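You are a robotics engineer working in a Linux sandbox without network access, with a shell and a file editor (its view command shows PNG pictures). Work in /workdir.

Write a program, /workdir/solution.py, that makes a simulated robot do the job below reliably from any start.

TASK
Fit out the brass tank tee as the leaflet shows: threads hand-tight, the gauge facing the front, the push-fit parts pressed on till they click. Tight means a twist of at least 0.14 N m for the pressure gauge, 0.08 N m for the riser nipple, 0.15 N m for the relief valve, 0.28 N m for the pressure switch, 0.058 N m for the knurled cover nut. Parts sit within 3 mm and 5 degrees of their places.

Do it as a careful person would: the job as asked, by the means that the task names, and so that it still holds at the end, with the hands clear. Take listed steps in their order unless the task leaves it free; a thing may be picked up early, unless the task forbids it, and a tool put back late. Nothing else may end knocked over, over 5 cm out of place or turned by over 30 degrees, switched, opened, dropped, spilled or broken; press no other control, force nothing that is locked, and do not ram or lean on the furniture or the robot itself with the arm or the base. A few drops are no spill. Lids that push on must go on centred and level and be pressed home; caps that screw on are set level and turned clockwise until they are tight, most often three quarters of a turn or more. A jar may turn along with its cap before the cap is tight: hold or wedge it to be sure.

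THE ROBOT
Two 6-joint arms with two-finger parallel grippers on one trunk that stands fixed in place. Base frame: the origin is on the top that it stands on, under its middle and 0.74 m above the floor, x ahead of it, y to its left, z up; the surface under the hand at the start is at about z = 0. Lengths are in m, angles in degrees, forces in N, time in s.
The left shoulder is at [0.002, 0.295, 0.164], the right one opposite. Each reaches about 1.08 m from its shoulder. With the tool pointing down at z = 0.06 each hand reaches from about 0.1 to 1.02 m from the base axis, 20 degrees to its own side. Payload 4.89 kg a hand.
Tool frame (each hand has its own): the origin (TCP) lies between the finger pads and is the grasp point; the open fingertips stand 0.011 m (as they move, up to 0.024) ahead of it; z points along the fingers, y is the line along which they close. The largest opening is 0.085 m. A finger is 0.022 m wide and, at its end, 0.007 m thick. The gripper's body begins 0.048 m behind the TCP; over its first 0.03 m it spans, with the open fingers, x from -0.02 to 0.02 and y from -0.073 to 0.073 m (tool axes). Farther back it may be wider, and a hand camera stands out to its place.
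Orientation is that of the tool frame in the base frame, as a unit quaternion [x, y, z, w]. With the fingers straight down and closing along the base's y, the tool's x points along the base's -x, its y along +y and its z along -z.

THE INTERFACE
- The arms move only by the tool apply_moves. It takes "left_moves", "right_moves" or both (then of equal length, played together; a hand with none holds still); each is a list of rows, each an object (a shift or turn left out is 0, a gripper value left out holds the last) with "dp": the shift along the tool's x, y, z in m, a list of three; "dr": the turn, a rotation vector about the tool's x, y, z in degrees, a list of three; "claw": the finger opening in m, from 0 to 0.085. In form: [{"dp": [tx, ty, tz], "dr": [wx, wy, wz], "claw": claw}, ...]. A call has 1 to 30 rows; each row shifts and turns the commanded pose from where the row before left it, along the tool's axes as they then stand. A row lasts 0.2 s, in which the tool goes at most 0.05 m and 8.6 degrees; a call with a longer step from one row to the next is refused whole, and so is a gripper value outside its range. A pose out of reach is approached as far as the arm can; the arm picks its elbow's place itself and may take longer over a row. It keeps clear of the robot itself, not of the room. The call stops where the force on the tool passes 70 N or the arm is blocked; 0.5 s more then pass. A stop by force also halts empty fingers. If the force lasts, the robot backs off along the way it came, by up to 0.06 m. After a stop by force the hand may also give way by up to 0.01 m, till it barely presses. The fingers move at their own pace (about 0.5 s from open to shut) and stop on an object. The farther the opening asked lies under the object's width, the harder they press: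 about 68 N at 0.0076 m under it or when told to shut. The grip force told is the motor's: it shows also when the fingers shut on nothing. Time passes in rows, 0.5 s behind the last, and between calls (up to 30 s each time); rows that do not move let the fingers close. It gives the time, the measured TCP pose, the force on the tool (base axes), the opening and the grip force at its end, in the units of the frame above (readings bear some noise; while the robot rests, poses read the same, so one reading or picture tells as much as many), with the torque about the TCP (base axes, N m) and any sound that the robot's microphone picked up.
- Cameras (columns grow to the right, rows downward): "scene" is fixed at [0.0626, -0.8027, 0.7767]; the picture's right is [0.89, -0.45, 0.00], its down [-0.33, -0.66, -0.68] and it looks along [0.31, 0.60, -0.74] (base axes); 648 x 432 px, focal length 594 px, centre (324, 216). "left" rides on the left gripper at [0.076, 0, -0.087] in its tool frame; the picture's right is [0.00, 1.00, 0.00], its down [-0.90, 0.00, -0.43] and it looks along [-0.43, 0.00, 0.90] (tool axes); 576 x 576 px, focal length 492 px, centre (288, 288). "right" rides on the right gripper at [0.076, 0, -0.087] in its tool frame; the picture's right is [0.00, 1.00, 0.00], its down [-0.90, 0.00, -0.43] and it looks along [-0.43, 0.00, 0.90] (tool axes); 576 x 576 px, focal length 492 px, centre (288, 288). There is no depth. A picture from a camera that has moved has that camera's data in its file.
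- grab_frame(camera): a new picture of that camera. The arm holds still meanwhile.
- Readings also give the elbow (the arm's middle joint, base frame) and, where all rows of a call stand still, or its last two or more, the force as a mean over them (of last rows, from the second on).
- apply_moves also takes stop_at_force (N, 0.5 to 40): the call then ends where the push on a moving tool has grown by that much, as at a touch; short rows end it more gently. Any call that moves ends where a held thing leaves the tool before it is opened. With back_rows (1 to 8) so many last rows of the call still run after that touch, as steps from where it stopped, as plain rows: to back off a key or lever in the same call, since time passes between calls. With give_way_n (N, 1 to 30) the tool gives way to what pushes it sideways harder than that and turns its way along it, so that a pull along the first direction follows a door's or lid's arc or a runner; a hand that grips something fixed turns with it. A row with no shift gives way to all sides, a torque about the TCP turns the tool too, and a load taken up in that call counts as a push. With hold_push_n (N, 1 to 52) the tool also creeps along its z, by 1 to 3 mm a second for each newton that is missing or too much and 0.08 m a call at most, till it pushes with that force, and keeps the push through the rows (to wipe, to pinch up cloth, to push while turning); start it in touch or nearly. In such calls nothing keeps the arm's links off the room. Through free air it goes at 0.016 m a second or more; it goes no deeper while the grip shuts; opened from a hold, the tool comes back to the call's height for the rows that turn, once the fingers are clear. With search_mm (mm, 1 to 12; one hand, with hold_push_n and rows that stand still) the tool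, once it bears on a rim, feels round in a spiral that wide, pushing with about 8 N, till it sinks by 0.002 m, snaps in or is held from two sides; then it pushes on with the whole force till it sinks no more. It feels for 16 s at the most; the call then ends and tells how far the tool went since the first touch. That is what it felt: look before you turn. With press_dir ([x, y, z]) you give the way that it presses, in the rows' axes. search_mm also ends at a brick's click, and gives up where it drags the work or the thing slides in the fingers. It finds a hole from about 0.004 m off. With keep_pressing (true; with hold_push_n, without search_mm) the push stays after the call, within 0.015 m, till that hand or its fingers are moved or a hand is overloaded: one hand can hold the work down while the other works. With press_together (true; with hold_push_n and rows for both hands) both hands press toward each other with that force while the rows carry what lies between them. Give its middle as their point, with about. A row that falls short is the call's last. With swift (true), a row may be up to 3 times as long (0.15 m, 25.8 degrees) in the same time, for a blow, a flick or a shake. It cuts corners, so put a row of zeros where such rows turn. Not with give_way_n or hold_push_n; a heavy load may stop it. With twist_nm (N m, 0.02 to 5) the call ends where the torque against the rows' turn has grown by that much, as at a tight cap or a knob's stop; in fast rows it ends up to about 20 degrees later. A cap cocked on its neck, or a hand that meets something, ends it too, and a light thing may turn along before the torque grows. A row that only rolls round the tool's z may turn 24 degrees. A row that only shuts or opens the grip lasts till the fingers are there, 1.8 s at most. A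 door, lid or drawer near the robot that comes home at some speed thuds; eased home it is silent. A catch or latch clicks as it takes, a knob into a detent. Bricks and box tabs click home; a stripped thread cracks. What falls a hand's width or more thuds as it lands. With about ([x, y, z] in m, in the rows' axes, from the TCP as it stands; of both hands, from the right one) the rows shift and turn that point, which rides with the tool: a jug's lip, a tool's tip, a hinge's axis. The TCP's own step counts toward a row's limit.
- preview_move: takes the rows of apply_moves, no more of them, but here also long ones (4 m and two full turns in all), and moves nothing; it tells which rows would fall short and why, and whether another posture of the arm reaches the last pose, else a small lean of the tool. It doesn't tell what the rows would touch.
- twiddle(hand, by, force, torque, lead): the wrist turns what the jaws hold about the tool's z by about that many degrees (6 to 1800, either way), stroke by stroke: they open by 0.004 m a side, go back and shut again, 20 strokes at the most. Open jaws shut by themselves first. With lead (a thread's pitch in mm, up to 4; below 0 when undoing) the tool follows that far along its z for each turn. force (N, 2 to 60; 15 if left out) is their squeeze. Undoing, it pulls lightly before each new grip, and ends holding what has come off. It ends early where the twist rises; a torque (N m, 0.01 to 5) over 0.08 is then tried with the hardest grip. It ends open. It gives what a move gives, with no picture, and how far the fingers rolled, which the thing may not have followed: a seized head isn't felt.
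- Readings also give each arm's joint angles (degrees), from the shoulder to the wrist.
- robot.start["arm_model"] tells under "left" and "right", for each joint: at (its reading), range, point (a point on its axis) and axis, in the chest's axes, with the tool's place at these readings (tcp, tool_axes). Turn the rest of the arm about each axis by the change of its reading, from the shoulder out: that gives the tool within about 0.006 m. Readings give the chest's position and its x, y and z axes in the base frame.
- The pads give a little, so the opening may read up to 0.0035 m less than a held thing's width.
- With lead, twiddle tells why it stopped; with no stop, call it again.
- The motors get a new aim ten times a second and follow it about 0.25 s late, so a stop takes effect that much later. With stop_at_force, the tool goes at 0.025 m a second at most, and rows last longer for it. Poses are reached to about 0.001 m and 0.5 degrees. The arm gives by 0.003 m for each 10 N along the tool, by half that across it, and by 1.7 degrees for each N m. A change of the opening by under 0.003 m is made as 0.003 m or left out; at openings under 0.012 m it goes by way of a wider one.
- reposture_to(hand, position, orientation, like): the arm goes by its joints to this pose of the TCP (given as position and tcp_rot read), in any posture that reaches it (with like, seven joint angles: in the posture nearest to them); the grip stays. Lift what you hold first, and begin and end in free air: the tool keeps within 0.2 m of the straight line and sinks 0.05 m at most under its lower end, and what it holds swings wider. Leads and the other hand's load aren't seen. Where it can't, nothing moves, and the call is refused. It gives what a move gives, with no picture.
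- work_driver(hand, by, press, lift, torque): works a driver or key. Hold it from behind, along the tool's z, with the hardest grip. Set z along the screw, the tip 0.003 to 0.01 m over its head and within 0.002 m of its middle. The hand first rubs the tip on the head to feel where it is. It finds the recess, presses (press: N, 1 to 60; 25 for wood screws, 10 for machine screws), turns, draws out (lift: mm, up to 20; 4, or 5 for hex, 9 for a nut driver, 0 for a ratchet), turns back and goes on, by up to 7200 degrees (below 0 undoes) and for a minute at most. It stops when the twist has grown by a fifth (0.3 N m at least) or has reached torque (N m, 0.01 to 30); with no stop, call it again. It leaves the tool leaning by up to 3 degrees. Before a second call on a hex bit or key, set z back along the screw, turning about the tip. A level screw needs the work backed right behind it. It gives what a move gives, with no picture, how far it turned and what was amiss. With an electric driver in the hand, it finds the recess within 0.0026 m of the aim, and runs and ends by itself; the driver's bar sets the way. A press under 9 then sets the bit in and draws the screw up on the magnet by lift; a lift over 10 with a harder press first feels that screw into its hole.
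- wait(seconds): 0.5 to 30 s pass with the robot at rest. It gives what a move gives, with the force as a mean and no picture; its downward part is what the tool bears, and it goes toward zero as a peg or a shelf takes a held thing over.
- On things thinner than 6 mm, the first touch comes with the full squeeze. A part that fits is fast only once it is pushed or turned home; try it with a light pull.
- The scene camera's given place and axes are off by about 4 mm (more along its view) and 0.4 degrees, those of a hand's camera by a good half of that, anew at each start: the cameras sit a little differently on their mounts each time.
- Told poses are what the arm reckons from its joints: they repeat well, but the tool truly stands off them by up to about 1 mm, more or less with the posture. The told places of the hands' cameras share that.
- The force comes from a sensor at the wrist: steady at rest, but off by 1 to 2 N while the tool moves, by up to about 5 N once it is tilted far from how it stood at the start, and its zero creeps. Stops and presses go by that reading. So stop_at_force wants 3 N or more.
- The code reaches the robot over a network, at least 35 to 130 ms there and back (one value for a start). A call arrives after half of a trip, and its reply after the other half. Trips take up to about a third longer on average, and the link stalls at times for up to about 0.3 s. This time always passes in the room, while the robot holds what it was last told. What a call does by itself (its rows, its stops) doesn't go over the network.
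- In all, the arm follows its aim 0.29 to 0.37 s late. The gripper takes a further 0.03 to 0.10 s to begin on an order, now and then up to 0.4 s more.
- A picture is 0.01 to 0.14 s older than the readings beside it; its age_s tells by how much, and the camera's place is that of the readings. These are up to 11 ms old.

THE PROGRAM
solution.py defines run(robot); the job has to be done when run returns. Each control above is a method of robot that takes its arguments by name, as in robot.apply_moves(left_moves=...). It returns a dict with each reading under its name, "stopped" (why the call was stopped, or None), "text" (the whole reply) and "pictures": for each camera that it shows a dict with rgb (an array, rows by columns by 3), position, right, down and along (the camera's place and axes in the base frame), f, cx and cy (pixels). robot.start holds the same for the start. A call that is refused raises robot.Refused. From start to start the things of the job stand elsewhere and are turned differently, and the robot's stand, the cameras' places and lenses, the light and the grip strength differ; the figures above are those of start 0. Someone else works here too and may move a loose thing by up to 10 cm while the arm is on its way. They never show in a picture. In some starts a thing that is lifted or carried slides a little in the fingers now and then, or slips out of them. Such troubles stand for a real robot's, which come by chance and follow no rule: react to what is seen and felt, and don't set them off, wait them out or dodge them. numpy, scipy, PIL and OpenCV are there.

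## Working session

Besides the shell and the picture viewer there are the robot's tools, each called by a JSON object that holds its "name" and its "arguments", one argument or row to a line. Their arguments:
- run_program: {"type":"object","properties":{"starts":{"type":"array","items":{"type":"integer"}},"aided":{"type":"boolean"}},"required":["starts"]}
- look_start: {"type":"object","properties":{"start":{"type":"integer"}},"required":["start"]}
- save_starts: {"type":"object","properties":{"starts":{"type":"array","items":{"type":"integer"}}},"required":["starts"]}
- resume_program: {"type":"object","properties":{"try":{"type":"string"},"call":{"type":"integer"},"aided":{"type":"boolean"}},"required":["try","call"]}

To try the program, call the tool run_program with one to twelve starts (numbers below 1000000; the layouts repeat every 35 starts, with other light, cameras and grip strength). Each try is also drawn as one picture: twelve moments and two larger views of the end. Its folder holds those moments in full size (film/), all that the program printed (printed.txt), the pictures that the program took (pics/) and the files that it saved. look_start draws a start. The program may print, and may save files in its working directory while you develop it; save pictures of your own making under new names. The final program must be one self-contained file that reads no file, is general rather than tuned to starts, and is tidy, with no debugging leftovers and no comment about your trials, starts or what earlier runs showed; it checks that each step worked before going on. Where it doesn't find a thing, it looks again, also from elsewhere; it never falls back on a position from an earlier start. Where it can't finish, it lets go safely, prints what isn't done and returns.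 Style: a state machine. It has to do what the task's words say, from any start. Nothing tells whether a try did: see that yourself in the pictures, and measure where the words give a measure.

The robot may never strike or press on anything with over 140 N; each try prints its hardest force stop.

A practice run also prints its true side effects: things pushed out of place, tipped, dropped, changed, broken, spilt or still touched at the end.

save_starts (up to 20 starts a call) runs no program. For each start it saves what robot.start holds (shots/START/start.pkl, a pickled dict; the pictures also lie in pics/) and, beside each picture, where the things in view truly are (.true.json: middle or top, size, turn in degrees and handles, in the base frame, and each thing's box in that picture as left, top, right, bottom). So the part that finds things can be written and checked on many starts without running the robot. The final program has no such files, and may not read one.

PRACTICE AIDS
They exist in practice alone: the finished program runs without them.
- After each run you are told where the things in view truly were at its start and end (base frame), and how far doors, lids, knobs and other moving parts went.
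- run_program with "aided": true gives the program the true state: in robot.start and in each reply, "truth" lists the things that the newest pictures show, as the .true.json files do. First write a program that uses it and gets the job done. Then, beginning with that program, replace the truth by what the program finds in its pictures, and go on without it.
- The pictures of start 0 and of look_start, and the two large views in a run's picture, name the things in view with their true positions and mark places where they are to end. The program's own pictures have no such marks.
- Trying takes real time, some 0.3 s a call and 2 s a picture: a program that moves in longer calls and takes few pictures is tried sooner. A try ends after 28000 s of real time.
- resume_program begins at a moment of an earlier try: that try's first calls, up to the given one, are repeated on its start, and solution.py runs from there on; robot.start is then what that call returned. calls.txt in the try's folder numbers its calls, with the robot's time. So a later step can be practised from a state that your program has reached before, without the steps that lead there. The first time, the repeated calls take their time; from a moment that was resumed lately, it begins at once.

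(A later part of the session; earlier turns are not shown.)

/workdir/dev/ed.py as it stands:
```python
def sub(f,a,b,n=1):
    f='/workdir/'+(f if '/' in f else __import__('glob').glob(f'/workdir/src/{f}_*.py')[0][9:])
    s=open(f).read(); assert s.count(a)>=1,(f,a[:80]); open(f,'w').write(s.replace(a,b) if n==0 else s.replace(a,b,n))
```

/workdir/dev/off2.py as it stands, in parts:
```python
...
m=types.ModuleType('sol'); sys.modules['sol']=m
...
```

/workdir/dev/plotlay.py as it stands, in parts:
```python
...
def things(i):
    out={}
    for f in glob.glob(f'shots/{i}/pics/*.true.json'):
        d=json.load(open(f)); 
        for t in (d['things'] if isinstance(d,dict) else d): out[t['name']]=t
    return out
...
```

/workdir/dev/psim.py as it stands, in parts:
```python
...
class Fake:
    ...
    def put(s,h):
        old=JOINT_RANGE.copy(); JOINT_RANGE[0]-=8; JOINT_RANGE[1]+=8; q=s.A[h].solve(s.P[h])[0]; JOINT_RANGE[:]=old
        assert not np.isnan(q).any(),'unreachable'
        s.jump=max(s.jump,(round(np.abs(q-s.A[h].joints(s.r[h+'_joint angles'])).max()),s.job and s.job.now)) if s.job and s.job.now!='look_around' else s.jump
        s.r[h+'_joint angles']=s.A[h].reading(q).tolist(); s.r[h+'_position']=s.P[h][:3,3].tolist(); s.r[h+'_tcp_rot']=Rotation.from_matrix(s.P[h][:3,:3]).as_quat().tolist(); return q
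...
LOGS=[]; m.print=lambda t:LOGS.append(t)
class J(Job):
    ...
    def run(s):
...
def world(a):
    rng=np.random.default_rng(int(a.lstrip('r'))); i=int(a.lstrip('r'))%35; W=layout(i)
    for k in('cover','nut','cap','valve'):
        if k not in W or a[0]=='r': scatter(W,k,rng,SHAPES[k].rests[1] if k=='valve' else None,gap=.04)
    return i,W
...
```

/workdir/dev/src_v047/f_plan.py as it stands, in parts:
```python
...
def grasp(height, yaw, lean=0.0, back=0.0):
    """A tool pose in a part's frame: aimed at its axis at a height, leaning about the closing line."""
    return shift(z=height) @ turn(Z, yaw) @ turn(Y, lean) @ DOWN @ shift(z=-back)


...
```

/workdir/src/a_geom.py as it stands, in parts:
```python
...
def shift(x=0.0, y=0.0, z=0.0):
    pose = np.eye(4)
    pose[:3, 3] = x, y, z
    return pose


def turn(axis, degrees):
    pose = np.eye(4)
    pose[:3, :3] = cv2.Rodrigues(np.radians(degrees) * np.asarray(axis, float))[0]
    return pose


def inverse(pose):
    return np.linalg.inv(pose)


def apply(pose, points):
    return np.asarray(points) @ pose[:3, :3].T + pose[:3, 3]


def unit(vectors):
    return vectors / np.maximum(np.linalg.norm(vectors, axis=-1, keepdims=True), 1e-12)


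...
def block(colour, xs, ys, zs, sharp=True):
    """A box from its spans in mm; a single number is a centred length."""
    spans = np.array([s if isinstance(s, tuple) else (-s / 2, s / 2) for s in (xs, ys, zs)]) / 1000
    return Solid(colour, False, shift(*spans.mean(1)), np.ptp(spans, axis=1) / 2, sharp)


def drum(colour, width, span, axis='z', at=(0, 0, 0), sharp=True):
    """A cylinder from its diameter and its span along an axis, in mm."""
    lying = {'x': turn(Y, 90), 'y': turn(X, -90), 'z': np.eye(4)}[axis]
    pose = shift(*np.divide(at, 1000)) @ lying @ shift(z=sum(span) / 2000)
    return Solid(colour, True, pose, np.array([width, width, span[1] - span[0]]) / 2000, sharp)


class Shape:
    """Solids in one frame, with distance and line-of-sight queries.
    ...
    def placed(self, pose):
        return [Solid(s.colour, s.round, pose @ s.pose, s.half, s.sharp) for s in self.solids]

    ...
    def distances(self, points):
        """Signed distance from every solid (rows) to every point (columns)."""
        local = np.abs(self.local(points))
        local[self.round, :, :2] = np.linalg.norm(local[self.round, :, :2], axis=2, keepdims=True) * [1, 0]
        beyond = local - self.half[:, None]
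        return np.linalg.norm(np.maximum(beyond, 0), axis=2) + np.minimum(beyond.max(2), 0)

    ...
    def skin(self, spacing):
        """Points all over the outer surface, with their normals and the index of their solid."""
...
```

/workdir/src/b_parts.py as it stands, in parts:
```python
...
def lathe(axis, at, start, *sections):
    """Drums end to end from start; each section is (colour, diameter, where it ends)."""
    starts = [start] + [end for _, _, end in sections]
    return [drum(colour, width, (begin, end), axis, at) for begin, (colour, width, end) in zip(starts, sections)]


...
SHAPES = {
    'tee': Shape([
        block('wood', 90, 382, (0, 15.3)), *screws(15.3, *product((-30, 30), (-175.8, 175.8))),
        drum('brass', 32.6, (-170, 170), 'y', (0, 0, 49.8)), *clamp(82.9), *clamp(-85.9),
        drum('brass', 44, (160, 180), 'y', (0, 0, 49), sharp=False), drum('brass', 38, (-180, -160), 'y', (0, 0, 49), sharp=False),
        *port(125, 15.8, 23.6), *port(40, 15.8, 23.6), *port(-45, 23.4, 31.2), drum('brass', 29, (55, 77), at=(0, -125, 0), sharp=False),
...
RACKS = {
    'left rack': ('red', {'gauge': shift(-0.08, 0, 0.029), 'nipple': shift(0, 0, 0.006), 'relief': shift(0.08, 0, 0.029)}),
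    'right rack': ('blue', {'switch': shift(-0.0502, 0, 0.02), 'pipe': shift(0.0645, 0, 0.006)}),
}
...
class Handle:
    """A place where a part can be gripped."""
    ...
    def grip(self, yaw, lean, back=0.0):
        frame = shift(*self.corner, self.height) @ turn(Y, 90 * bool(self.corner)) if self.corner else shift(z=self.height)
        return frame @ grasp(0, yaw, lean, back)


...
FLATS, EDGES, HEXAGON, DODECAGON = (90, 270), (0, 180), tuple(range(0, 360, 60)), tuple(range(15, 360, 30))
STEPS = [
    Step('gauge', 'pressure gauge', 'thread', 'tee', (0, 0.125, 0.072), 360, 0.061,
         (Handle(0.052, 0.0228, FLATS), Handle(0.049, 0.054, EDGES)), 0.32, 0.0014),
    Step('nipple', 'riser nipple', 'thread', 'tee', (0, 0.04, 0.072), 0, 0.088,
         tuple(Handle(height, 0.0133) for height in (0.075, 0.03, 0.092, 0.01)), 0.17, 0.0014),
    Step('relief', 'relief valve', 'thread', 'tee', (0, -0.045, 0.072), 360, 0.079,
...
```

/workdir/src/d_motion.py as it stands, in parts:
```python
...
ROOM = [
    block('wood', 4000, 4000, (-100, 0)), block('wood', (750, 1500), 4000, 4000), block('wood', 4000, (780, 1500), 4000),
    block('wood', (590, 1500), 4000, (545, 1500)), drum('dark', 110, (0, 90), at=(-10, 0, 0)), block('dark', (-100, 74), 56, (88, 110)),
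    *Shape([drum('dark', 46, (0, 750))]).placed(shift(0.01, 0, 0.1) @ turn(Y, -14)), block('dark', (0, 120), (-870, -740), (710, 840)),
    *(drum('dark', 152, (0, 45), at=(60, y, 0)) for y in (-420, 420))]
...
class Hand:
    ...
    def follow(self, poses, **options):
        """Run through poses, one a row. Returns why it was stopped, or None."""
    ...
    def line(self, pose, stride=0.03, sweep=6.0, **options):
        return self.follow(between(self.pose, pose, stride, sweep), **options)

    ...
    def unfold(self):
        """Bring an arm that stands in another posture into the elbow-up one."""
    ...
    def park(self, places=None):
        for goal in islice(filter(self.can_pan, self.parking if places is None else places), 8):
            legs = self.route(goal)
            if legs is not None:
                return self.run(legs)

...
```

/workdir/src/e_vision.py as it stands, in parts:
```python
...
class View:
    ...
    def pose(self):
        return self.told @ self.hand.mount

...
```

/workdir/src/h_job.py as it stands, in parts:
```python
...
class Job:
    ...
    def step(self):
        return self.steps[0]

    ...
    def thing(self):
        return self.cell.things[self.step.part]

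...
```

```bash
cd /workdir/dev; cat > p50.py <<'E'
from ed import sub
sub('b', """        block('grey', 56.5, 84, (17.3, 23.6)), block('dark', 44.5, 74.8, (23.6, 40.6)), block('grey', 29.6, 50, (40.6, 49.2)),
        drum('grey', 20, (0, 17.3)), *lathe('z', (0, 0, 0), 49.2, ('dark', 15.4, 69), ('grey', 16.8, 71), ('grey', 4.9, 87.5))]),
""", """        block('grey', 56.5, 84.2, (16.4, 25.7)), block('dark', 44.9, 73.6, (25.7, 41.1)), block('grey', 30, 49.9, (41.1, 49.4)),
        *lathe('z', (0, 0, 0), -0.1, ('shade', 13.8, 0), ('grey', 23.5, 16.4)),
        *lathe('z', (0, 0, 0), 49.4, ('dark', 15.5, 68.9), ('grey', 16, 71.9), ('grey', 4.9, 87.4))]),
""")
sub('b', "180, 0.048,", "180, 0.05,")
sub('b', "Handle(0.04, 0.075, EDGES), Handle(0.061, 0.0155))", "Handle(0.04, 0.074, EDGES), Handle(0.061, 0.0155),\n          Handle(0.021, 0.0565, FLATS))")
sub('h', """        hand.follow([shift(z=lift) @ part @ grasp(step.hold, yaw + angle) for angle in np.linspace(0, back, int(abs(back) / 20) + 2)[1:]])
""", """        hand.line(hand.pose @ turn(Z, -back / 2), sweep=20)
        hand.line(hand.pose @ turn(Z, -back / 2), sweep=20)
""")
sub('h', """        hand.line(hand.pose @ turn(Z, -back / 2), sweep=20)
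        hand.line(hand.pose @ turn(Z, -back / 2), sweep=20)
""", """        hand.follow([hand.pose @ turn(Z, -angle) for angle in np.linspace(0, back, int(abs(back) / 20) + 2)[1:]])
""")
E
python3 p50.py; cat > fuzz.py <<'E'
"""fuzz.py seeds... : one part lies where it fell; plan till it can be picked for fitting."""
import sys; A0=sys.argv[1:]; sys.argv=sys.argv[:1]; __name__='x'; exec(open('psim.py').read())
PARTS=[s.part for s in STEPS]
def fallen(seed):
    rng=np.random.default_rng(seed); i,W=world(str(seed%35)); k=PARTS[seed%9]; seats={'tee':W['tee']}
    for s in STEPS:
        seats[s.part]=seats[s.base]@shift(*s.seat)
        if s.part==k: break
        W[s.part]=seats[s.part]
    sh=SHAPES[k]; O=Shape(ROOM[1:]+[s for n,p in W.items() if n!=k for s in SHAPES[n].placed(p)]); skin=sh.skin(sh.size/25)[0]
    rests=[r for r in sh.rests if apply(r,sh.middle)[2]<.6*sh.size*(.62 if k not in('nut','cap','cover') else 1)]
    while True:
        u=rng.uniform(0,1); xy=(1-u)*W[k][:2,3]+u*seats[k][:2,3]+rng.normal(size=2)*.06
        r=turn(Z,rng.uniform(0,360))@rests[rng.integers(len(rests))]; r=shift(*xy-apply(r,sh.middle)[:2])@r
        for rack in RACKS:
            if (np.abs(apply(inverse(W[rack]),[*xy,0])[:2])<SHAPES[rack].half[0,:2]-.015).all():
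                p=shift(z=.0375)@r
                if O.distances(apply(p,skin)).min()>-.0007: W[k]=p; return i,W,k
        way=unit(np.r_[rng.normal(size=2),0])
        for d in np.arange(0,.1,.001):
            p=shift(*way*d)@r
            if O.distances(apply(p,skin)).min()>.0005 and (np.abs(apply(inverse(W['tee']),p[:3,3])[0])<.3): W[k]=p; return i,W,k
def quick(cell,thing,*a,**k): thing.pose,thing.sure=cell.robot.W[thing.name],True; return True
m.locate=quick; m.PATIENCE=9
class F(J):
    def look_around(s):
        for n,p in s.cell.robot.W.items(): s.cell.things[n].pose,s.cell.things[n].sure=p,True
        for hand in s.cell.hands: hand.grip(.085); hand.unfold(); hand.park()
        s.surveyed=True; s.thing.fell=s.thing.pose[:3,3]; return s.find
    def pick(s):
        if s.plan.final: s.ok=True; return None
        return super().pick()
    def choose_grip(s):
        try: return super().choose_grip()
        except Setback: s.tries[s.step.part]+=4; raise
def case(seed):
    i,W,k=fallen(seed); LOGS.clear(); r=Fake(i,dict(W)); t=time.time(); r.job=job=F(r); job.ok=False; job.steps=[s for s in STEPS if s.part==k]; globals()['JOB']=job
    try: job.run()
    except AssertionError as e: LOGS.append(f'{job.now} {e}')
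    out=[l.replace(k,'').replace('[ ','[') for n,l in enumerate(LOGS) if l not in LOGS[:n] and not l.startswith('Not')]
    rel=(inverse(W['tee'])@W[k]@np.r_[SHAPES[k].middle,1])[:3]
    return f"{seed} {'ok' if job.ok else 'FAIL'} {k} {rel.round(2)} up{W[k][2,:3].round(1)} cpu{time.time()-t:.0f} n{job.tries[k]}"+(f' gap{r.worst[:3]}' if r.worst[0]<-.001 and r.worst[1]!='look_around' else '')+' '+' '.join(out)
for a in A0:
    for seed in (range(*map(int,a.split(':'))) if ':' in a else [int(a)]): print(case(seed),flush=True)
E
(timeout 560 python3 fuzz.py 0:400:2 > z0.txt 2>&1 & timeout 560 python3 fuzz.py 1:400:2 > z1.txt 2>&1; wait); cat z0.txt z1.txt | awk '{n[$3]++; if($2!="ok")f[$3]++} END{for(k in n)printf "%s %d/%d  ",k,f[k],n[k]; print ""}'; cat z0.txt z1.txt | grep -v " ok " | cut -c1-200
```

```text
gauge 0/14  switch 0/13  pipe 0/13  cap 2/12  nut 7/13  nipple 1/13  valve 0/13  cover 0/13  relief 1/14  
14 FAIL nut [ 0.06 -0.12  0.01] up[-0.6 -0.8  0. ] cpu16 n10 /choose_grip: no grip reaches it
26 FAIL cap [-0.09  0.2   0.02] up[-0.8 -0.3 -0.6] cpu17 n9 [l move 4] [l shove [0.1  -0.03]]
68 FAIL nut [ 0.06 -0.13  0.01] up[-0.3 -0.7 -0.6] cpu102 n9 [r shove [0.  0.1]] [l shove [0.   -0.05]] [r shove [0.   0.05]] [r shove [0.   -0.05]] [l shove [0.   0.05]]
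86 FAIL nut [0.05 0.04 0.01] up[0. 0. 1.] cpu39 n10 /choose_grip: no grip reaches it
17 FAIL cap [ 0.06 -0.05  0.02] up[0. 0. 1.] cpu46 n11 [r shove [0.   0.05]] /choose_grip: no grip reaches it
23 FAIL nut [-0.05 -0.    0.01] up[0. 0. 1.] cpu40 n10 /choose_grip: no grip reaches it
41 FAIL nut [0.06 0.02 0.01] up[-0.6 -0.8  0. ] cpu16 n10 /choose_grip: no grip reaches it
59 FAIL nut [-0.06  0.06  0.01] up[-0.6 -0.8  0. ] cpu19 n10 /choose_grip: no grip reaches it
83 FAIL relief [0.06 0.18 0.02] up[-0.8 -0.6 -0. ] cpu5 n10 /choose_grip: no grip reaches it
109 FAIL nipple [0.13 0.18 0.01] up[-0.4  0.9  0. ] cpu7 n10 /choose_grip: no grip reaches it
113 FAIL nut [-0.06 -0.24  0.01] up[-0.6 -0.8  0. ] cpu11 n10 /choose_grip: no grip reaches it
```

```bash
cd /workdir/dev; grep -n "Handle(0.021" ../src/b_parts.py | cut -c1-120; grep -n "hand.pose @ turn(Z, -angle)" ../src/h_job.py | cut -c1-100; cat z0.txt z1.txt | grep " ok " | awk '{print $3, $NF}' >/dev/null; cat z0.txt z1.txt | grep " ok " | grep -E "shove|/|gap" | cut -c1-210 | head -40
```

```text
111:          Handle(0.021, 0.0565, FLATS)), 0.48, 0.0014),
390:        hand.follow([hand.pose @ turn(Z, -angle) for angle in np.linspace(0, back, int(abs(back)
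0 ok gauge [-0.03  0.22  0.03] up[-0.  -0.9  0.4] cpu7 n2 [l shove [-0.1  -0.03]] [l move 24]
2 ok relief [0.08 0.17 0.01] up[-0.4 -0.9 -0. ] cpu12 n3 [r shove [0.05 -0.09]] [l move 8] [l move 32]
18 ok gauge [-0.01  0.23  0.03] up[-0.5 -0.3 -0.8] cpu12 n3 [l shove [-0.1  -0.03]] [r move 38] [l move 24]
20 ok relief [0.13 0.23 0.01] up[-0.4  0.9 -0. ] cpu11 n3 [r shove [0.1 0. ]] [l move 8] [l move 32]
30 ok switch [ 0.03 -0.27  0.06] up[-0.9  0.  -0.4] cpu11 n3 [r shove [0.05 0.09]] [r move 31] [r move 51]
70 ok pipe [ 0.04 -0.21  0.01] up[-0.4 -0.9  0. ] cpu6 n3 [r shove [0.1 0. ]] [r move 10] [r move 30]
80 ok cap [-0.07 -0.07  0.02] up[-0.1 -1.   0. ] cpu20 n3 [l shove [0.  0.1]] [l move 50] [r move 40]
82 ok nipple [-0.    0.29  0.04] up[-0.4  0.9  0. ] cpu19 n2 [l shove [-0.05 -0.09]] [r move 30]
88 ok pipe [ 0.04 -0.32  0.05] up[-0.4 -0.9  0. ] cpu87 n3 gap(np.float64(-0.0012), 'set_down', 'pipe') [r move 30] [r move 40]
7 ok pipe [-0.04 -0.3   0.05] up[-0.4 -0.9  0. ] cpu17 n3 [r shove [0.03 -0.1 ]] [r move 10] [r move 30]
9 ok gauge [-0.06  0.12  0.03] up[-0.  -0.6 -0.8] cpu18 n3 [r shove [-0.05 -0.09]] [r move 33] [l move 24]
11 ok relief [0.15 0.35 0.02] up[-0.8 -0.6 -0. ] cpu11 n3 [l shove [0.1 0. ]] [l move 23] [l move 32]
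15 ok valve [0.04 0.21 0.02] up[-0.6 -0.8  0. ] cpu6 n3 [l shove [0.1 0. ]] [l move 0] [l move 30]
21 ok switch [ 0.09 -0.09  0.02] up[ 0.9  0.  -0.4] cpu9 n3 [l shove [0.03 0.1 ]] [l move 31] [l move 51]
25 ok pipe [ 0.08 -0.3   0.05] up[-0.4 -0.9  0. ] cpu3 n1 gap(np.float64(-0.0011), 'set_down', 'pipe') [r move 40]
43 ok pipe [ 0.08 -0.22  0.01] up[-0.4 -0.9  0. ] cpu6 n3 [r shove [0.05 0.  ]] [r move 0] [r move 30]
51 ok valve [-0.06 -0.13  0.03] up[ 0.6  0.5 -0.6] cpu12 n3 [r shove [-0.01  0.05]] [r move 5] [r move 65]
121 ok cover [ 0.23 -0.35  0.03] up[ 0.  0. -1.] cpu11 n3 gap(np.float64(-0.0043), 'shove', 'cover') [r shove [0.09 -0.05]] [r move 30]
135 ok gauge [0.08 0.23 0.03] up[-0.   0.9  0.4] cpu9 n3 [l shove [-0.05 -0.01]] [r move 6] [r move 24]
137 ok relief [-0.05  0.29  0.05] up[-0.8 -0.6 -0. ] cpu16 n3 [r shove [0.  0.1]] [l move 23] [l move 38]
```

```bash
cd /workdir; ls; wc -l src/*.py; cat mk.sh; cat dev/ed.py
```

```text
__pycache__
dev
last.sh
lg.sh
mk.sh
pics
runs
shots
solution.py
src
start0
viz
  232 src/a_geom.py
  119 src/b_parts.py
  108 src/c_arm.py
  297 src/d_motion.py
  321 src/e_vision.py
  163 src/f_plan.py
  177 src/g_find.py
  396 src/h_job.py
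 1813 total
#!/bin/bash
cd /workdir; cat src/[a-h]_*.py "$@" > solution.py; python3 -m py_compile solution.py
def sub(f,a,b,n=1):
    f='/workdir/'+(f if '/' in f else __import__('glob').glob(f'/workdir/src/{f}_*.py')[0][9:])
    s=open(f).read(); assert s.count(a)>=1,(f,a[:80]); open(f,'w').write(s.replace(a,b) if n==0 else s.replace(a,b,n))
```

```bash
cd /workdir; cat src/a_geom.py src/b_parts.py src/c_arm.py
```

```text
from collections import Counter
from contextlib import suppress
from dataclasses import dataclass
from functools import cache, cached_property, lru_cache
from itertools import chain, islice, product
from operator import itemgetter

import cv2
import numpy as np
from scipy.spatial import ConvexHull, KDTree
from scipy.spatial.transform import Rotation


# ---------------------------------------------------------------- poses and solids

X, Y, Z = np.eye(3)
DOWN = np.diag([-1.0, 1.0, -1.0, 1.0])
CUBE = np.array(list(product((-1, 1), repeat=3)))
NEIGHBOURS = np.array(list(product((0, -1, 1), repeat=3)))
BEARINGS = np.array([(np.sqrt(1 - z * z) * np.cos(2.4 * k), np.sqrt(1 - z * z) * np.sin(2.4 * k), z) for k, z in enumerate(np.linspace(-1, 1, 200))])
RING = np.array([(np.cos(a), np.sin(a), end) for a in np.radians(range(0, 360, 15)) for end in (-1, 1)])


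class Setback(Exception):
    """A step did not work; the state machine decides what to try next."""


def shift(x=0.0, y=0.0, z=0.0):
    pose = np.eye(4)
    pose[:3, 3] = x, y, z
    return pose


def turn(axis, degrees):
    pose = np.eye(4)
    pose[:3, :3] = cv2.Rodrigues(np.radians(degrees) * np.asarray(axis, float))[0]
    return pose


def inverse(pose):
    return np.linalg.inv(pose)


def apply(pose, points):
    return np.asarray(points) @ pose[:3, :3].T + pose[:3, 3]


def unit(vectors):
    return vectors / np.maximum(np.linalg.norm(vectors, axis=-1, keepdims=True), 1e-12)


def rotation_vector(pose):
    return Rotation.from_matrix(pose[:3, :3]).as_rotvec(degrees=True)


def nudge(step):
    """A shift by step[:3] and a turn by step[3:] degrees."""
    return shift(*step[:3]) @ turn(step[3:], 1)


def deviation(pose, other):
    """The step that takes one pose to the other, in the axes of the first."""
    way = inverse(pose) @ other
    return np.r_[way[:3, 3], rotation_vector(way)]


def heading(pose):
    """Turn of a pose about the vertical, in degrees."""
    return np.degrees(np.arctan2(-pose[0, 1], pose[1, 1]))


def wrap(degrees, period=360.0):
    return (degrees + period / 2) % period - period / 2


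def between(start, end, stride, sweep):
    """Poses along the straight way from start (left out) to end."""
    way, spin = end[:3, 3] - start[:3, 3], rotation_vector(inverse(start) @ end)
    count = max(1, int(np.ceil(max(np.linalg.norm(way) / stride, np.linalg.norm(spin) / sweep))))
    return np.array([shift(*way * k) @ start @ turn(spin, k) for k in np.arange(1, count + 1) / count])


@dataclass(frozen=True)
class Solid:
    """A box, or a cylinder about its own z. Only sharp solids give edges to fit."""
    colour: str
    round: bool
    pose: np.ndarray
    half: np.ndarray
    sharp: bool = True


def block(colour, xs, ys, zs, sharp=True):
    """A box from its spans in mm; a single number is a centred length."""
    spans = np.array([s if isinstance(s, tuple) else (-s / 2, s / 2) for s in (xs, ys, zs)]) / 1000
    return Solid(colour, False, shift(*spans.mean(1)), np.ptp(spans, axis=1) / 2, sharp)


def drum(colour, width, span, axis='z', at=(0, 0, 0), sharp=True):
    """A cylinder from its diameter and its span along an axis, in mm."""
    lying = {'x': turn(Y, 90), 'y': turn(X, -90), 'z': np.eye(4)}[axis]
    pose = shift(*np.divide(at, 1000)) @ lying @ shift(z=sum(span) / 2000)
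    return Solid(colour, True, pose, np.array([width, width, span[1] - span[0]]) / 2000, sharp)


class Shape:
    """Solids in one frame, with distance and line-of-sight queries.

    It is looked for by its colour. A sided shape is a round body with something at its side;
    a labelled one has a line of writing on its top that runs along its y.
    """

    def __init__(self, solids, colour=None, sided=False, labelled=False):
        self.solids = list(solids)
        self.colour, self.sided, self.labelled = colour or self.solids[0].colour, sided, labelled
        self.inward = np.array([inverse(s.pose) for s in self.solids])
        self.half = np.array([s.half for s in self.solids])
        self.round = np.array([s.round for s in self.solids])
        self.plain = self.round.all() and np.allclose(self.inward[:, :2, 2:], 0)

    def placed(self, pose):
        return [Solid(s.colour, s.round, pose @ s.pose, s.half, s.sharp) for s in self.solids]

    def local(self, points):
        return points @ self.inward[:, :3, :3].transpose(0, 2, 1) + self.inward[:, None, :3, 3]

    def distances(self, points):
        """Signed distance from every solid (rows) to every point (columns)."""
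        local = np.abs(self.local(points))
        local[self.round, :, :2] = np.linalg.norm(local[self.round, :, :2], axis=2, keepdims=True) * [1, 0]
        beyond = local - self.half[:, None]
        return np.linalg.norm(np.maximum(beyond, 0), axis=2) + np.minimum(beyond.max(2), 0)

    def hits(self, eye, rays, shrink=0.0):
        """Where each ray enters each solid, in ray lengths; inf where it misses."""
        start = self.local(eye[None])
        way = rays @ self.inward[:, :3, :3].transpose(0, 2, 1) + 1e-12
        half = np.maximum(self.half - shrink, 1e-6)[:, None]
        enter, leave = (-np.sign(way) * half - start) / way, (np.sign(way) * half - start) / way
        start, way, radius = start[self.round, :, :2], way[self.round, :, :2], half[self.round, :, 0]
        a, b, c = (way ** 2).sum(2), (start * way).sum(2), (start ** 2).sum(2) - radius ** 2
        square = b * b - a * c
        root = np.where(square > 0, np.sqrt(np.abs(square)), -1.0)
        enter[self.round, :, 0], leave[self.round, :, 0] = (-b - root) / a, (-b + root) / a
        enter, leave = enter.max(2), leave.min(2)
        return np.where((enter < leave) & (leave > 0), enter, np.inf)

    def in_sight(self, eye, points, shrink=0.0004):
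        return self.hits(eye, points - eye, shrink).min(0) > 1

    def outline(self, eye, spacing):
        """Points and directions along the edges and silhouettes that are in sight from eye."""
        points, ways = [], []
        for solid, seen_from in zip(self.solids, self.local(eye[None])[:, 0]):
            if not solid.sharp:
                continue
            half = solid.half
            if solid.round:
                angle = np.linspace(0, 2 * np.pi, max(12, int(2 * np.pi * half[0] / spacing)), endpoint=False)
                rim = np.c_[np.cos(angle), np.sin(angle), 0 * angle]
                pieces = [(rim * half + end * half * Z, np.cross(Z, rim)) for end in (-1, 1)]
                spread = np.arccos(min(1.0, half[0] / max(np.hypot(*seen_from[:2]), 1e-9)))
                flanks = np.arctan2(seen_from[1], seen_from[0]) + np.array([-spread, spread])
                lines = [(np.cos(a) * X + np.sin(a) * Y, 2) for a in flanks]
            else:
                pieces = []
                lines = [(np.roll([0, a, b], k), k) for k in range(3) for a, b in product((-1, 1), repeat=2)]
            for middle, k in lines:
                count = int(2 * half[k] / spacing)
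                spots = (2 * np.arange(count)[:, None] + 1 - count) / max(count, 1) * np.eye(3)[k]
                pieces.append(((middle + spots) * half, np.tile(np.eye(3)[k], (count, 1))))
            points += [apply(solid.pose, p) for p, _ in pieces]
            ways += [w @ solid.pose[:3, :3].T for _, w in pieces]
        points, ways = np.concatenate(points), np.concatenate(ways)
        seen = self.in_sight(eye, points)
        return points[seen], ways[seen]

    @cache
    def skin(self, spacing):
        """Points all over the outer surface, with their normals and the index of their solid."""
        points, normals, owners = [], [], []
        for index, solid in enumerate(self.solids):
            ticks = [np.linspace(-1, 1, 2 * max(1, round(2 * h / spacing)) + 1)[1::2] for h in solid.half]
            for k, end in product(range(3), (-1.0, 1.0)):
                face = np.array(list(product(*ticks[:k], [end], *ticks[k + 1:])))
                normal = np.tile(end * np.eye(3)[k], (len(face), 1))
                if solid.round and k < 2:
                    normal = unit(face * [1, 1, 0])
                    face = normal + face * Z
                keep = (np.hypot(*face[:, :2].T) < 1.001) | (not solid.round)
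                points.append(apply(solid.pose, face[keep] * solid.half))
                normals.append(normal[keep] @ solid.pose[:3, :3].T)
                owners += [index] * keep.sum()
        points, normals = np.concatenate(points), np.concatenate(normals)
        outer = self.distances(points + 0.0002 * normals).min(0) > 0
        return points[outer], normals[outer], np.array(owners)[outer]

    @cached_property
    def middle(self):
        return self.skin(self.size / 20)[0].mean(0)

    @cached_property
    def size(self):
        return np.linalg.norm(np.ptp(self.corners, axis=0))

    @cached_property
    def corners(self):
        return np.concatenate([apply(s.pose, s.half * (RING if s.round else CUBE)) for s in self.solids])

    @cached_property
    def rests(self):
        """The poses in which it can stand or lie on a flat top at the origin, upright first."""
        planes = ConvexHull(self.corners).equations
        heights = -planes @ np.r_[self.middle, 1]
        feet = self.middle + heights[:, None] * planes[:, :3]
        steady = (feet @ planes[:, :3].T + planes[:, 3]).max(1) < 0.0002
        rests = [np.eye(4)]
        for plane in planes[steady][np.argsort(heights[steady])]:
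            up = -plane[:3]
            if all(abs(up[2] - rest[2, 2]) > 0.2 if self.plain else up @ rest[2, :3] < 0.9 for rest in rests):
                tip = turn(Y, -np.degrees(np.arccos(np.clip(up[2], -1, 1)))) @ turn(Z, -np.degrees(np.arctan2(up[1], up[0])))
                rests.append(shift(z=-plane[3]) @ tip)
        return rests

    @cached_property
    def looks(self):
        """For each colour: points of the surface, their normals, and how fully they show from each of the BEARINGS."""
        points, normals, owners = self.skin(self.size / 12)
        colours = np.array([solid.colour for solid in self.solids])[owners]
        eyes = self.middle + 4 * self.size * BEARINGS
        shown = np.maximum(BEARINGS @ normals.T, 0) * [self.in_sight(eye, points) for eye in eyes]
        return {str(c): (points[colours == c], normals[colours == c], shown[:, colours == c]) for c in np.unique(colours)}


# ---------------------------------------------------------------- what the kit looks like (mm)

def lathe(axis, at, start, *sections):
    """Drums end to end from start; each section is (colour, diameter, where it ends)."""
    starts = [start] + [end for _, _, end in sections]
    return [drum(colour, width, (begin, end), axis, at) for begin, (colour, width, end) in zip(starts, sections)]


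def screws(top, *places):
    return [drum('grey', 7.3, (top - 1, top + 0.5), at=(x, y, 0)) for x, y in places]


def port(y, bore, boss):
    return lathe('z', (0, y, 0), 55, ('brass', boss, 79.7), ('dark', bore, 79.8))


def clamp(y):
    return [drum('grey', 38.6, (y - 9.7, y + 9.7), 'y', (0, 0, 47.3)), block('grey', 64.5, (y - 9.7, y + 9.7), (46, 53.2))]


SHAPES = {
    'tee': Shape([
        block('wood', 90, 382, (0, 15.3)), *screws(15.3, *product((-30, 30), (-175.8, 175.8))),
        drum('brass', 32.6, (-170, 170), 'y', (0, 0, 49.8)), *clamp(82.9), *clamp(-85.9),
        drum('brass', 44, (160, 180), 'y', (0, 0, 49), sharp=False), drum('brass', 38, (-180, -160), 'y', (0, 0, 49), sharp=False),
        *port(125, 15.8, 23.6), *port(40, 15.8, 23.6), *port(-45, 23.4, 31.2), drum('brass', 29, (55, 77), at=(0, -125, 0), sharp=False),
        *lathe('z', (0, -125, 0), 77, ('copper', 22, 107), ('shade', 19.5, 107.1))], 'brass'),
    'left rack': Shape([block('wood', 250, 70, (0, 37.5)), *screws(37.5, (-116, 26), (116, -26))]),
    'right rack': Shape([block('wood', 220, 90, (0, 37.5)), *screws(37.5, (-101, 36), (101, -36))]),
    'leaflet': Shape([
        *Shape([block('grey', (0, 1), 421, (0, 316))]).placed(shift(-0.0955) @ turn(Y, 29)),
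        block('grey', (-20, 96), 400, (0, 130), sharp=False)]),
    'gauge': Shape([
        *lathe('x', (0, 0, 48.9), -16.1, ('dial', 49.5, -16), ('dark', 55, -9.2), ('grey', 53.7, 7.2), ('grey', 49.3, 11.5)),
        drum('brass', 15, (9, 23), sharp=False), drum('brass', 13, (0, 9))], 'grey'),
    'nipple': Shape(lathe('z', (0, 0, 0), 0, ('brass', 13.2, 101.3), ('shade', 8.1, 101.4))),
    'relief': Shape([
        drum('brass', 21, (0, 9)), drum('brass', 29, (9, 22.4), sharp=False),
        *lathe('z', (0, 0, 0), 22.4, ('brass', 26.6, 52.7), ('brass', 26.3, 73.6), ('red', 22.4, 75.5)),
        *lathe('x', (0, 0, 36.8), -21.4, ('shade', 16.5, -21.3), ('brass', 22.7, 0))], sided=True, labelled=True),
    'switch': Shape([
        block('grey', 56.5, 84.2, (16.4, 25.7)), block('dark', 44.9, 73.6, (25.7, 41.1)), block('grey', 30, 49.9, (41.1, 49.4)),
        *lathe('z', (0, 0, 0), -0.1, ('shade', 13.8, 0), ('grey', 23.5, 16.4)),
        *lathe('z', (0, 0, 0), 49.4, ('dark', 15.5, 68.9), ('grey', 16, 71.9), ('grey', 4.9, 87.4))]),
    'cover': Shape([block('drab', 56, 86, (0, 52)), drum('shade', 7, (51.6, 52.1)), block('drab', 48, 78, (-0.1, 0.4))]),
    'nut': Shape(lathe('z', (0, 0, 0), 0, ('brass', 15.5, 13.6), ('brass', 11.7, 16))),
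    'valve': Shape([
        *lathe('z', (0, 0, 0), -0.1, ('shade', 24.5, 0), ('grey', 30.9, 5), ('brass', 34.8, 27.2), ('brass', 34.8, 54.8), ('brass', 34.8, 77),
               ('blue', 30.9, 82), ('shade', 24.5, 82.1)),
        drum('brass', 12, (-29.4, 0), 'x', (0, 0, 41)), block('red', (-33.5, -29.4), 45.5, (35.5, 46.5))], 'brass', sided=True),
    'pipe': Shape(lathe('z', (0, 0, 0), 0, ('blue', 21.9, 109.5), ('shade', 16.9, 109.6))),
    'cap': Shape(lathe('z', (0, 0, 0), 0, ('grey', 31.2, 4.5), ('brass', 34.6, 26.7), ('brass', 30.7, 29.4), ('brass', 27.8, 30.8)), 'brass'),
}
# For each rack: the colour that gives it away, and where the feet of its parts stand in it.
RACKS = {
    'left rack': ('red', {'gauge': shift(-0.08, 0, 0.029), 'nipple': shift(0, 0, 0.006), 'relief': shift(0.08, 0, 0.029)}),
    'right rack': ('blue', {'switch': shift(-0.0502, 0, 0.02), 'pipe': shift(0.0645, 0, 0.006)}),
}
BENCH = np.array([(-0.35, -0.68), (0.49, 0.68)])  # its corners, from the tee


@dataclass(frozen=True)
class Handle:
    """A place where a part can be gripped."""
    height: float     # over its foot
    width: float      # between the pads
    jaws: tuple = ()  # headings of the tool that meet its flats; empty where it is round
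    corner: tuple = ()  # for a grip from foot to top: where it lies in x and y

    def grip(self, yaw, lean, back=0.0):
        frame = shift(*self.corner, self.height) @ turn(Y, 90 * bool(self.corner)) if self.corner else shift(z=self.height)
        return frame @ grasp(0, yaw, lean, back)


@dataclass(frozen=True)
class Step:
    """How one part is held and fitted. Its frame stands at its foot, turned as it is to end."""
    part: str
    title: str
    joint: str          # 'thread', 'push' or 'slip'
    base: str           # what it goes onto
    seat: tuple         # its foot when home, in the frame of the base
    repeat: int         # the turn after which it looks the same; 0 for any
    hold: float         # height of the TCP over its foot while it is fitted
    handles: tuple      # the first is the one it is fitted by
    twist: float = 0.0  # the torque to turn it to, well over the least that counts as tight
    pitch: float = 0.0  # how far its thread draws it down in a turn
    turns: int = 3      # from the start of its thread till it is tight

    @property
    def width(self):
        return self.handles[0].width

    @property
    def jaws(self):
        return self.handles[0].jaws


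FLATS, EDGES, HEXAGON, DODECAGON = (90, 270), (0, 180), tuple(range(0, 360, 60)), tuple(range(15, 360, 30))
STEPS = [
    Step('gauge', 'pressure gauge', 'thread', 'tee', (0, 0.125, 0.072), 360, 0.061,
         (Handle(0.052, 0.0228, FLATS), Handle(0.049, 0.054, EDGES)), 0.32, 0.0014),
    Step('nipple', 'riser nipple', 'thread', 'tee', (0, 0.04, 0.072), 0, 0.088,
         tuple(Handle(height, 0.0133) for height in (0.075, 0.03, 0.092, 0.01)), 0.17, 0.0014),
    Step('relief', 'relief valve', 'thread', 'tee', (0, -0.045, 0.072), 360, 0.079,
         (Handle(0.063, 0.0248, HEXAGON), Handle(0.063, 0.028, FLATS)), 0.33, 0.0018),
    Step('switch', 'pressure switch', 'thread', 'tee', (0, 0.04, 0.164), 180, 0.05,
         (Handle(0.033, 0.046, FLATS), Handle(0.04, 0.046, FLATS), Handle(0.04, 0.074, EDGES), Handle(0.061, 0.0155),
          Handle(0.021, 0.0565, FLATS)), 0.48, 0.0014),
    Step('cover', 'switch cover', 'slip', 'switch', (0, 0, 0.028), 180, 0.045, (Handle(0.03, 0.056, FLATS), Handle(0.05, 0.056, FLATS), Handle(0.06, 0.056, FLATS),
          *(Handle(0.026, 0.052, FLATS, corner) for corner in product((-0.018, 0.018), (-0.033, 0.033))))),
    Step('nut', 'knurled cover nut', 'thread', 'switch', (0, 0, 0.08), 0, 0.028, (Handle(0.008, 0.0153),), 0.12, 0.0009, 6),
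    Step('valve', 'ball valve', 'push', 'tee', (0, -0.125, 0.083), 360, 0.076,
         (Handle(0.066, 0.034, DODECAGON), Handle(0.017, 0.034, DODECAGON))),
    Step('pipe', 'blue pipe', 'push', 'valve', (0, 0, 0.057), 0, 0.098, tuple(Handle(height, 0.022) for height in (0.085, 0.03, 0.1, 0.01))),
    Step('cap', 'end cap', 'push', 'pipe', (0, 0, 0.085), 0, 0.027, (Handle(0.016, 0.034),)),
]


# ---------------------------------------------------------------- the arms

CAMERA_MOUNT = np.array([[0, -0.9023, -0.4312, 0.076], [1, 0, 0, 0], [0, -0.4312, 0.9023, -0.087], [0, 0, 0, 1]])
JOINT_RANGE = np.array([[-165, -90, 8, -60, -75, -171], [165, 105, 159, 265, 75, 171]])


def fingertip(opening):
    """How far the fingertips stand ahead of the TCP."""
    return 0.024 - 0.013 * (opening / 0.085) ** 2.6


def gripper_balls(opening):
    """Balls (x, y, z, radius) that fill the gripper and its camera, in the tool frame."""
    tip, side = fingertip(opening), opening / 2
    finger = [(x, side + 0.0038, tip - z, 0.0042) for x in (-0.007, 0.007) for z in (0.004, 0.012)]
    finger += [(x, side + 0.006, tip - 0.001, 0.0012) for x in (-0.01, 0.01)]
    finger += [(x, side + 0.007, tip - z, 0.0075) for x in (-0.005, 0.005) for z in (0.021, 0.033)]
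    finger += [(0, side + 0.012, tip - 0.046, 0.014), (0, side / 2 + 0.034, -0.046, 0.016), (0, side / 2 + 0.034, -0.07, 0.02)]
    body = [(0, 0, -0.074, 0.028), (0, 0, -0.1, 0.042), (0, 0, -0.135, 0.042), (0.05, 0, -0.12, 0.022), (0.082, 0, -0.103, 0.028)]
    return np.array(finger + [(x, -y, z, r) for x, y, z, r in finger] + body)


def knuckle_line(opening):
    """Points along the inner links of the fingers, which close in ahead of the pads on what reaches deep between them."""
    link = np.linspace((0, 0.0132, -0.077), (0, opening / 2 + 0.0075, fingertip(opening) - 0.0445), 12)
    return np.concatenate([link * [1, side, 1] + x * X for side in (-1, 1) for x in (-0.014, 0, 0.014)])


class Arm:
    """Closed-form kinematics in the elbow-up posture.

    The joints are pan, shoulder, elbow, wrist pitch, sideways lean and roll, in degrees.
    """

    # Per link: radius and number of balls; column, shoulder, upper arm, elbow, forearm, three wrist links.
    LINKS = [(0.066, 4), (0.062, 4), (0.052, 8), (0.06, 4), (0.042, 10), (0.044, 5), (0.044, 4), (0.044, 5)]

    def __init__(self, model, chest):
        point, axis = np.array(model['point']), np.array(model['axis'])
        self.foot = point[0] + chest
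        self.side = axis[0, 2]
        across = (point - point[0]) @ axis[1]
        flat = point - np.outer(across, axis[1])
        self.shoulder_offset, self.elbow_offset, self.wrist_offset = across[[1, 3, 5]]
        self.upper, self.fore = np.linalg.norm(flat[3] - flat[1]), np.linalg.norm(flat[4] - flat[3])
        self.wrist = abs((point[6] - point[5]) @ axis[5])
        self.tool = abs((model['tcp'] - point[5]) @ axis[6])
        self.radii = np.concatenate([[radius] * count for radius, count in self.LINKS])
        self.link = np.repeat(np.arange(len(self.LINKS)), [count for _, count in self.LINKS])

    def joints(self, reading):
        pan, shoulder, _, elbow, pitch, lean, roll = reading
        return np.array([self.side * pan, shoulder, elbow, pitch, self.side * (90 - lean), self.side * roll])

    def reading(self, joints):
        pan, shoulder, elbow, pitch, lean, roll = joints
        return np.array([self.side * pan, shoulder, 0, elbow, pitch, 90 - self.side * lean, self.side * roll])

    def reach(self, joints):
        """How far the wrist stands out ahead of the column; near zero the pan is ill-defined."""
        return np.sin(np.radians(np.cumsum(joints[..., 1:4] * [1, 1, -1] + [0, 0, 90], axis=-1))) @ [self.upper, self.fore, self.wrist]

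    def forward(self, joints):
        """Tool poses and the centres of the links' balls for rows of joints."""
        pan, shoulder, elbow, pitch, lean, roll = np.radians(np.atleast_2d(joints)).T[:, :, None]
        out, across = np.cos(pan) * X + np.sin(pan) * Y, np.cos(pan) * Y - np.sin(pan) * X

        def along(angle):
            return np.sin(angle) * out + np.cos(angle) * Z

        bend = self.foot + self.upper * along(shoulder)
        knuckle = bend + self.fore * along(shoulder + elbow)
        ahead = along(shoulder + elbow - pitch + np.pi / 2)
        z = np.cos(lean) * along(shoulder + elbow - pitch + np.pi) + np.sin(lean) * across
        x = -np.cos(roll) * ahead - np.sin(roll) * np.cross(z, ahead)
        outer, inner, hand = (across * d for d in (self.shoulder_offset, self.elbow_offset, self.wrist_offset))
        centre = knuckle + hand + self.wrist * ahead
        poses = np.tile(np.eye(4), (len(x), 1, 1))
        poses[:, :3] = np.stack([x, np.cross(z, x), z, centre + self.tool * z], axis=2)
        foot = self.foot + 0 * out
        ends = [(foot - 0.12 * Z, foot + 0.045 * Z), (foot + 0.3 * outer, foot + 1.14 * outer),
                ((7 * foot + bend) / 8 + outer, bend + outer), (bend + 0.2 * outer, bend + 1.1 * outer), (bend + inner, knuckle + inner),
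                (knuckle - 0.1 * hand, knuckle + hand), (knuckle + hand - 0.015 * ahead, centre + 0.01 * ahead),
                (centre - 0.02 * z, centre + 0.09 * z)]
        return poses, np.concatenate([np.linspace(a, b, n, axis=1) for (a, b), (_, n) in zip(ends, self.LINKS)], axis=1)

    def solve(self, poses):
        """Joints for each pose; NaN where it is out of reach."""
        poses = np.reshape(poses, (-1, 4, 4))
        x, z = poses[:, :3, 0], poses[:, :3, 2]
        centre = poses[:, :3, 3] - self.tool * z - self.foot
        with np.errstate(invalid='ignore'):
            pan = np.arctan2(centre[:, 1], centre[:, 0]) - np.arcsin(self.wrist_offset / np.hypot(*centre[:, :2].T))
            out, across = np.c_[np.cos(pan), np.sin(pan), 0 * pan], np.c_[-np.sin(pan), np.cos(pan), 0 * pan]
            ahead = unit(np.cross(z, across))
            knuckle = centre - self.wrist * ahead
            reach, height = (knuckle * out).sum(1), knuckle[:, 2]
            elbow = np.arccos((reach ** 2 + height ** 2 - self.upper ** 2 - self.fore ** 2) / (2 * self.upper * self.fore))
        shoulder = np.arctan2(reach, height) - np.arctan2(self.fore * np.sin(elbow), self.upper + self.fore * np.cos(elbow))
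        pitch = shoulder + elbow + np.arctan2(ahead[:, 2], (ahead * out).sum(1))
        lean = np.arcsin(np.clip((z * across).sum(1), -1, 1))
        roll = np.arctan2(-(x * np.cross(z, ahead)).sum(1), -(x * ahead).sum(1))
        joints = np.degrees(np.c_[pan, shoulder, elbow, pitch, lean, roll])
        joints[:, 0] = wrap(joints[:, 0])
        joints[~((joints >= JOINT_RANGE[0]) & (joints <= JOINT_RANGE[1])).all(1)] = np.nan
        return joints
```

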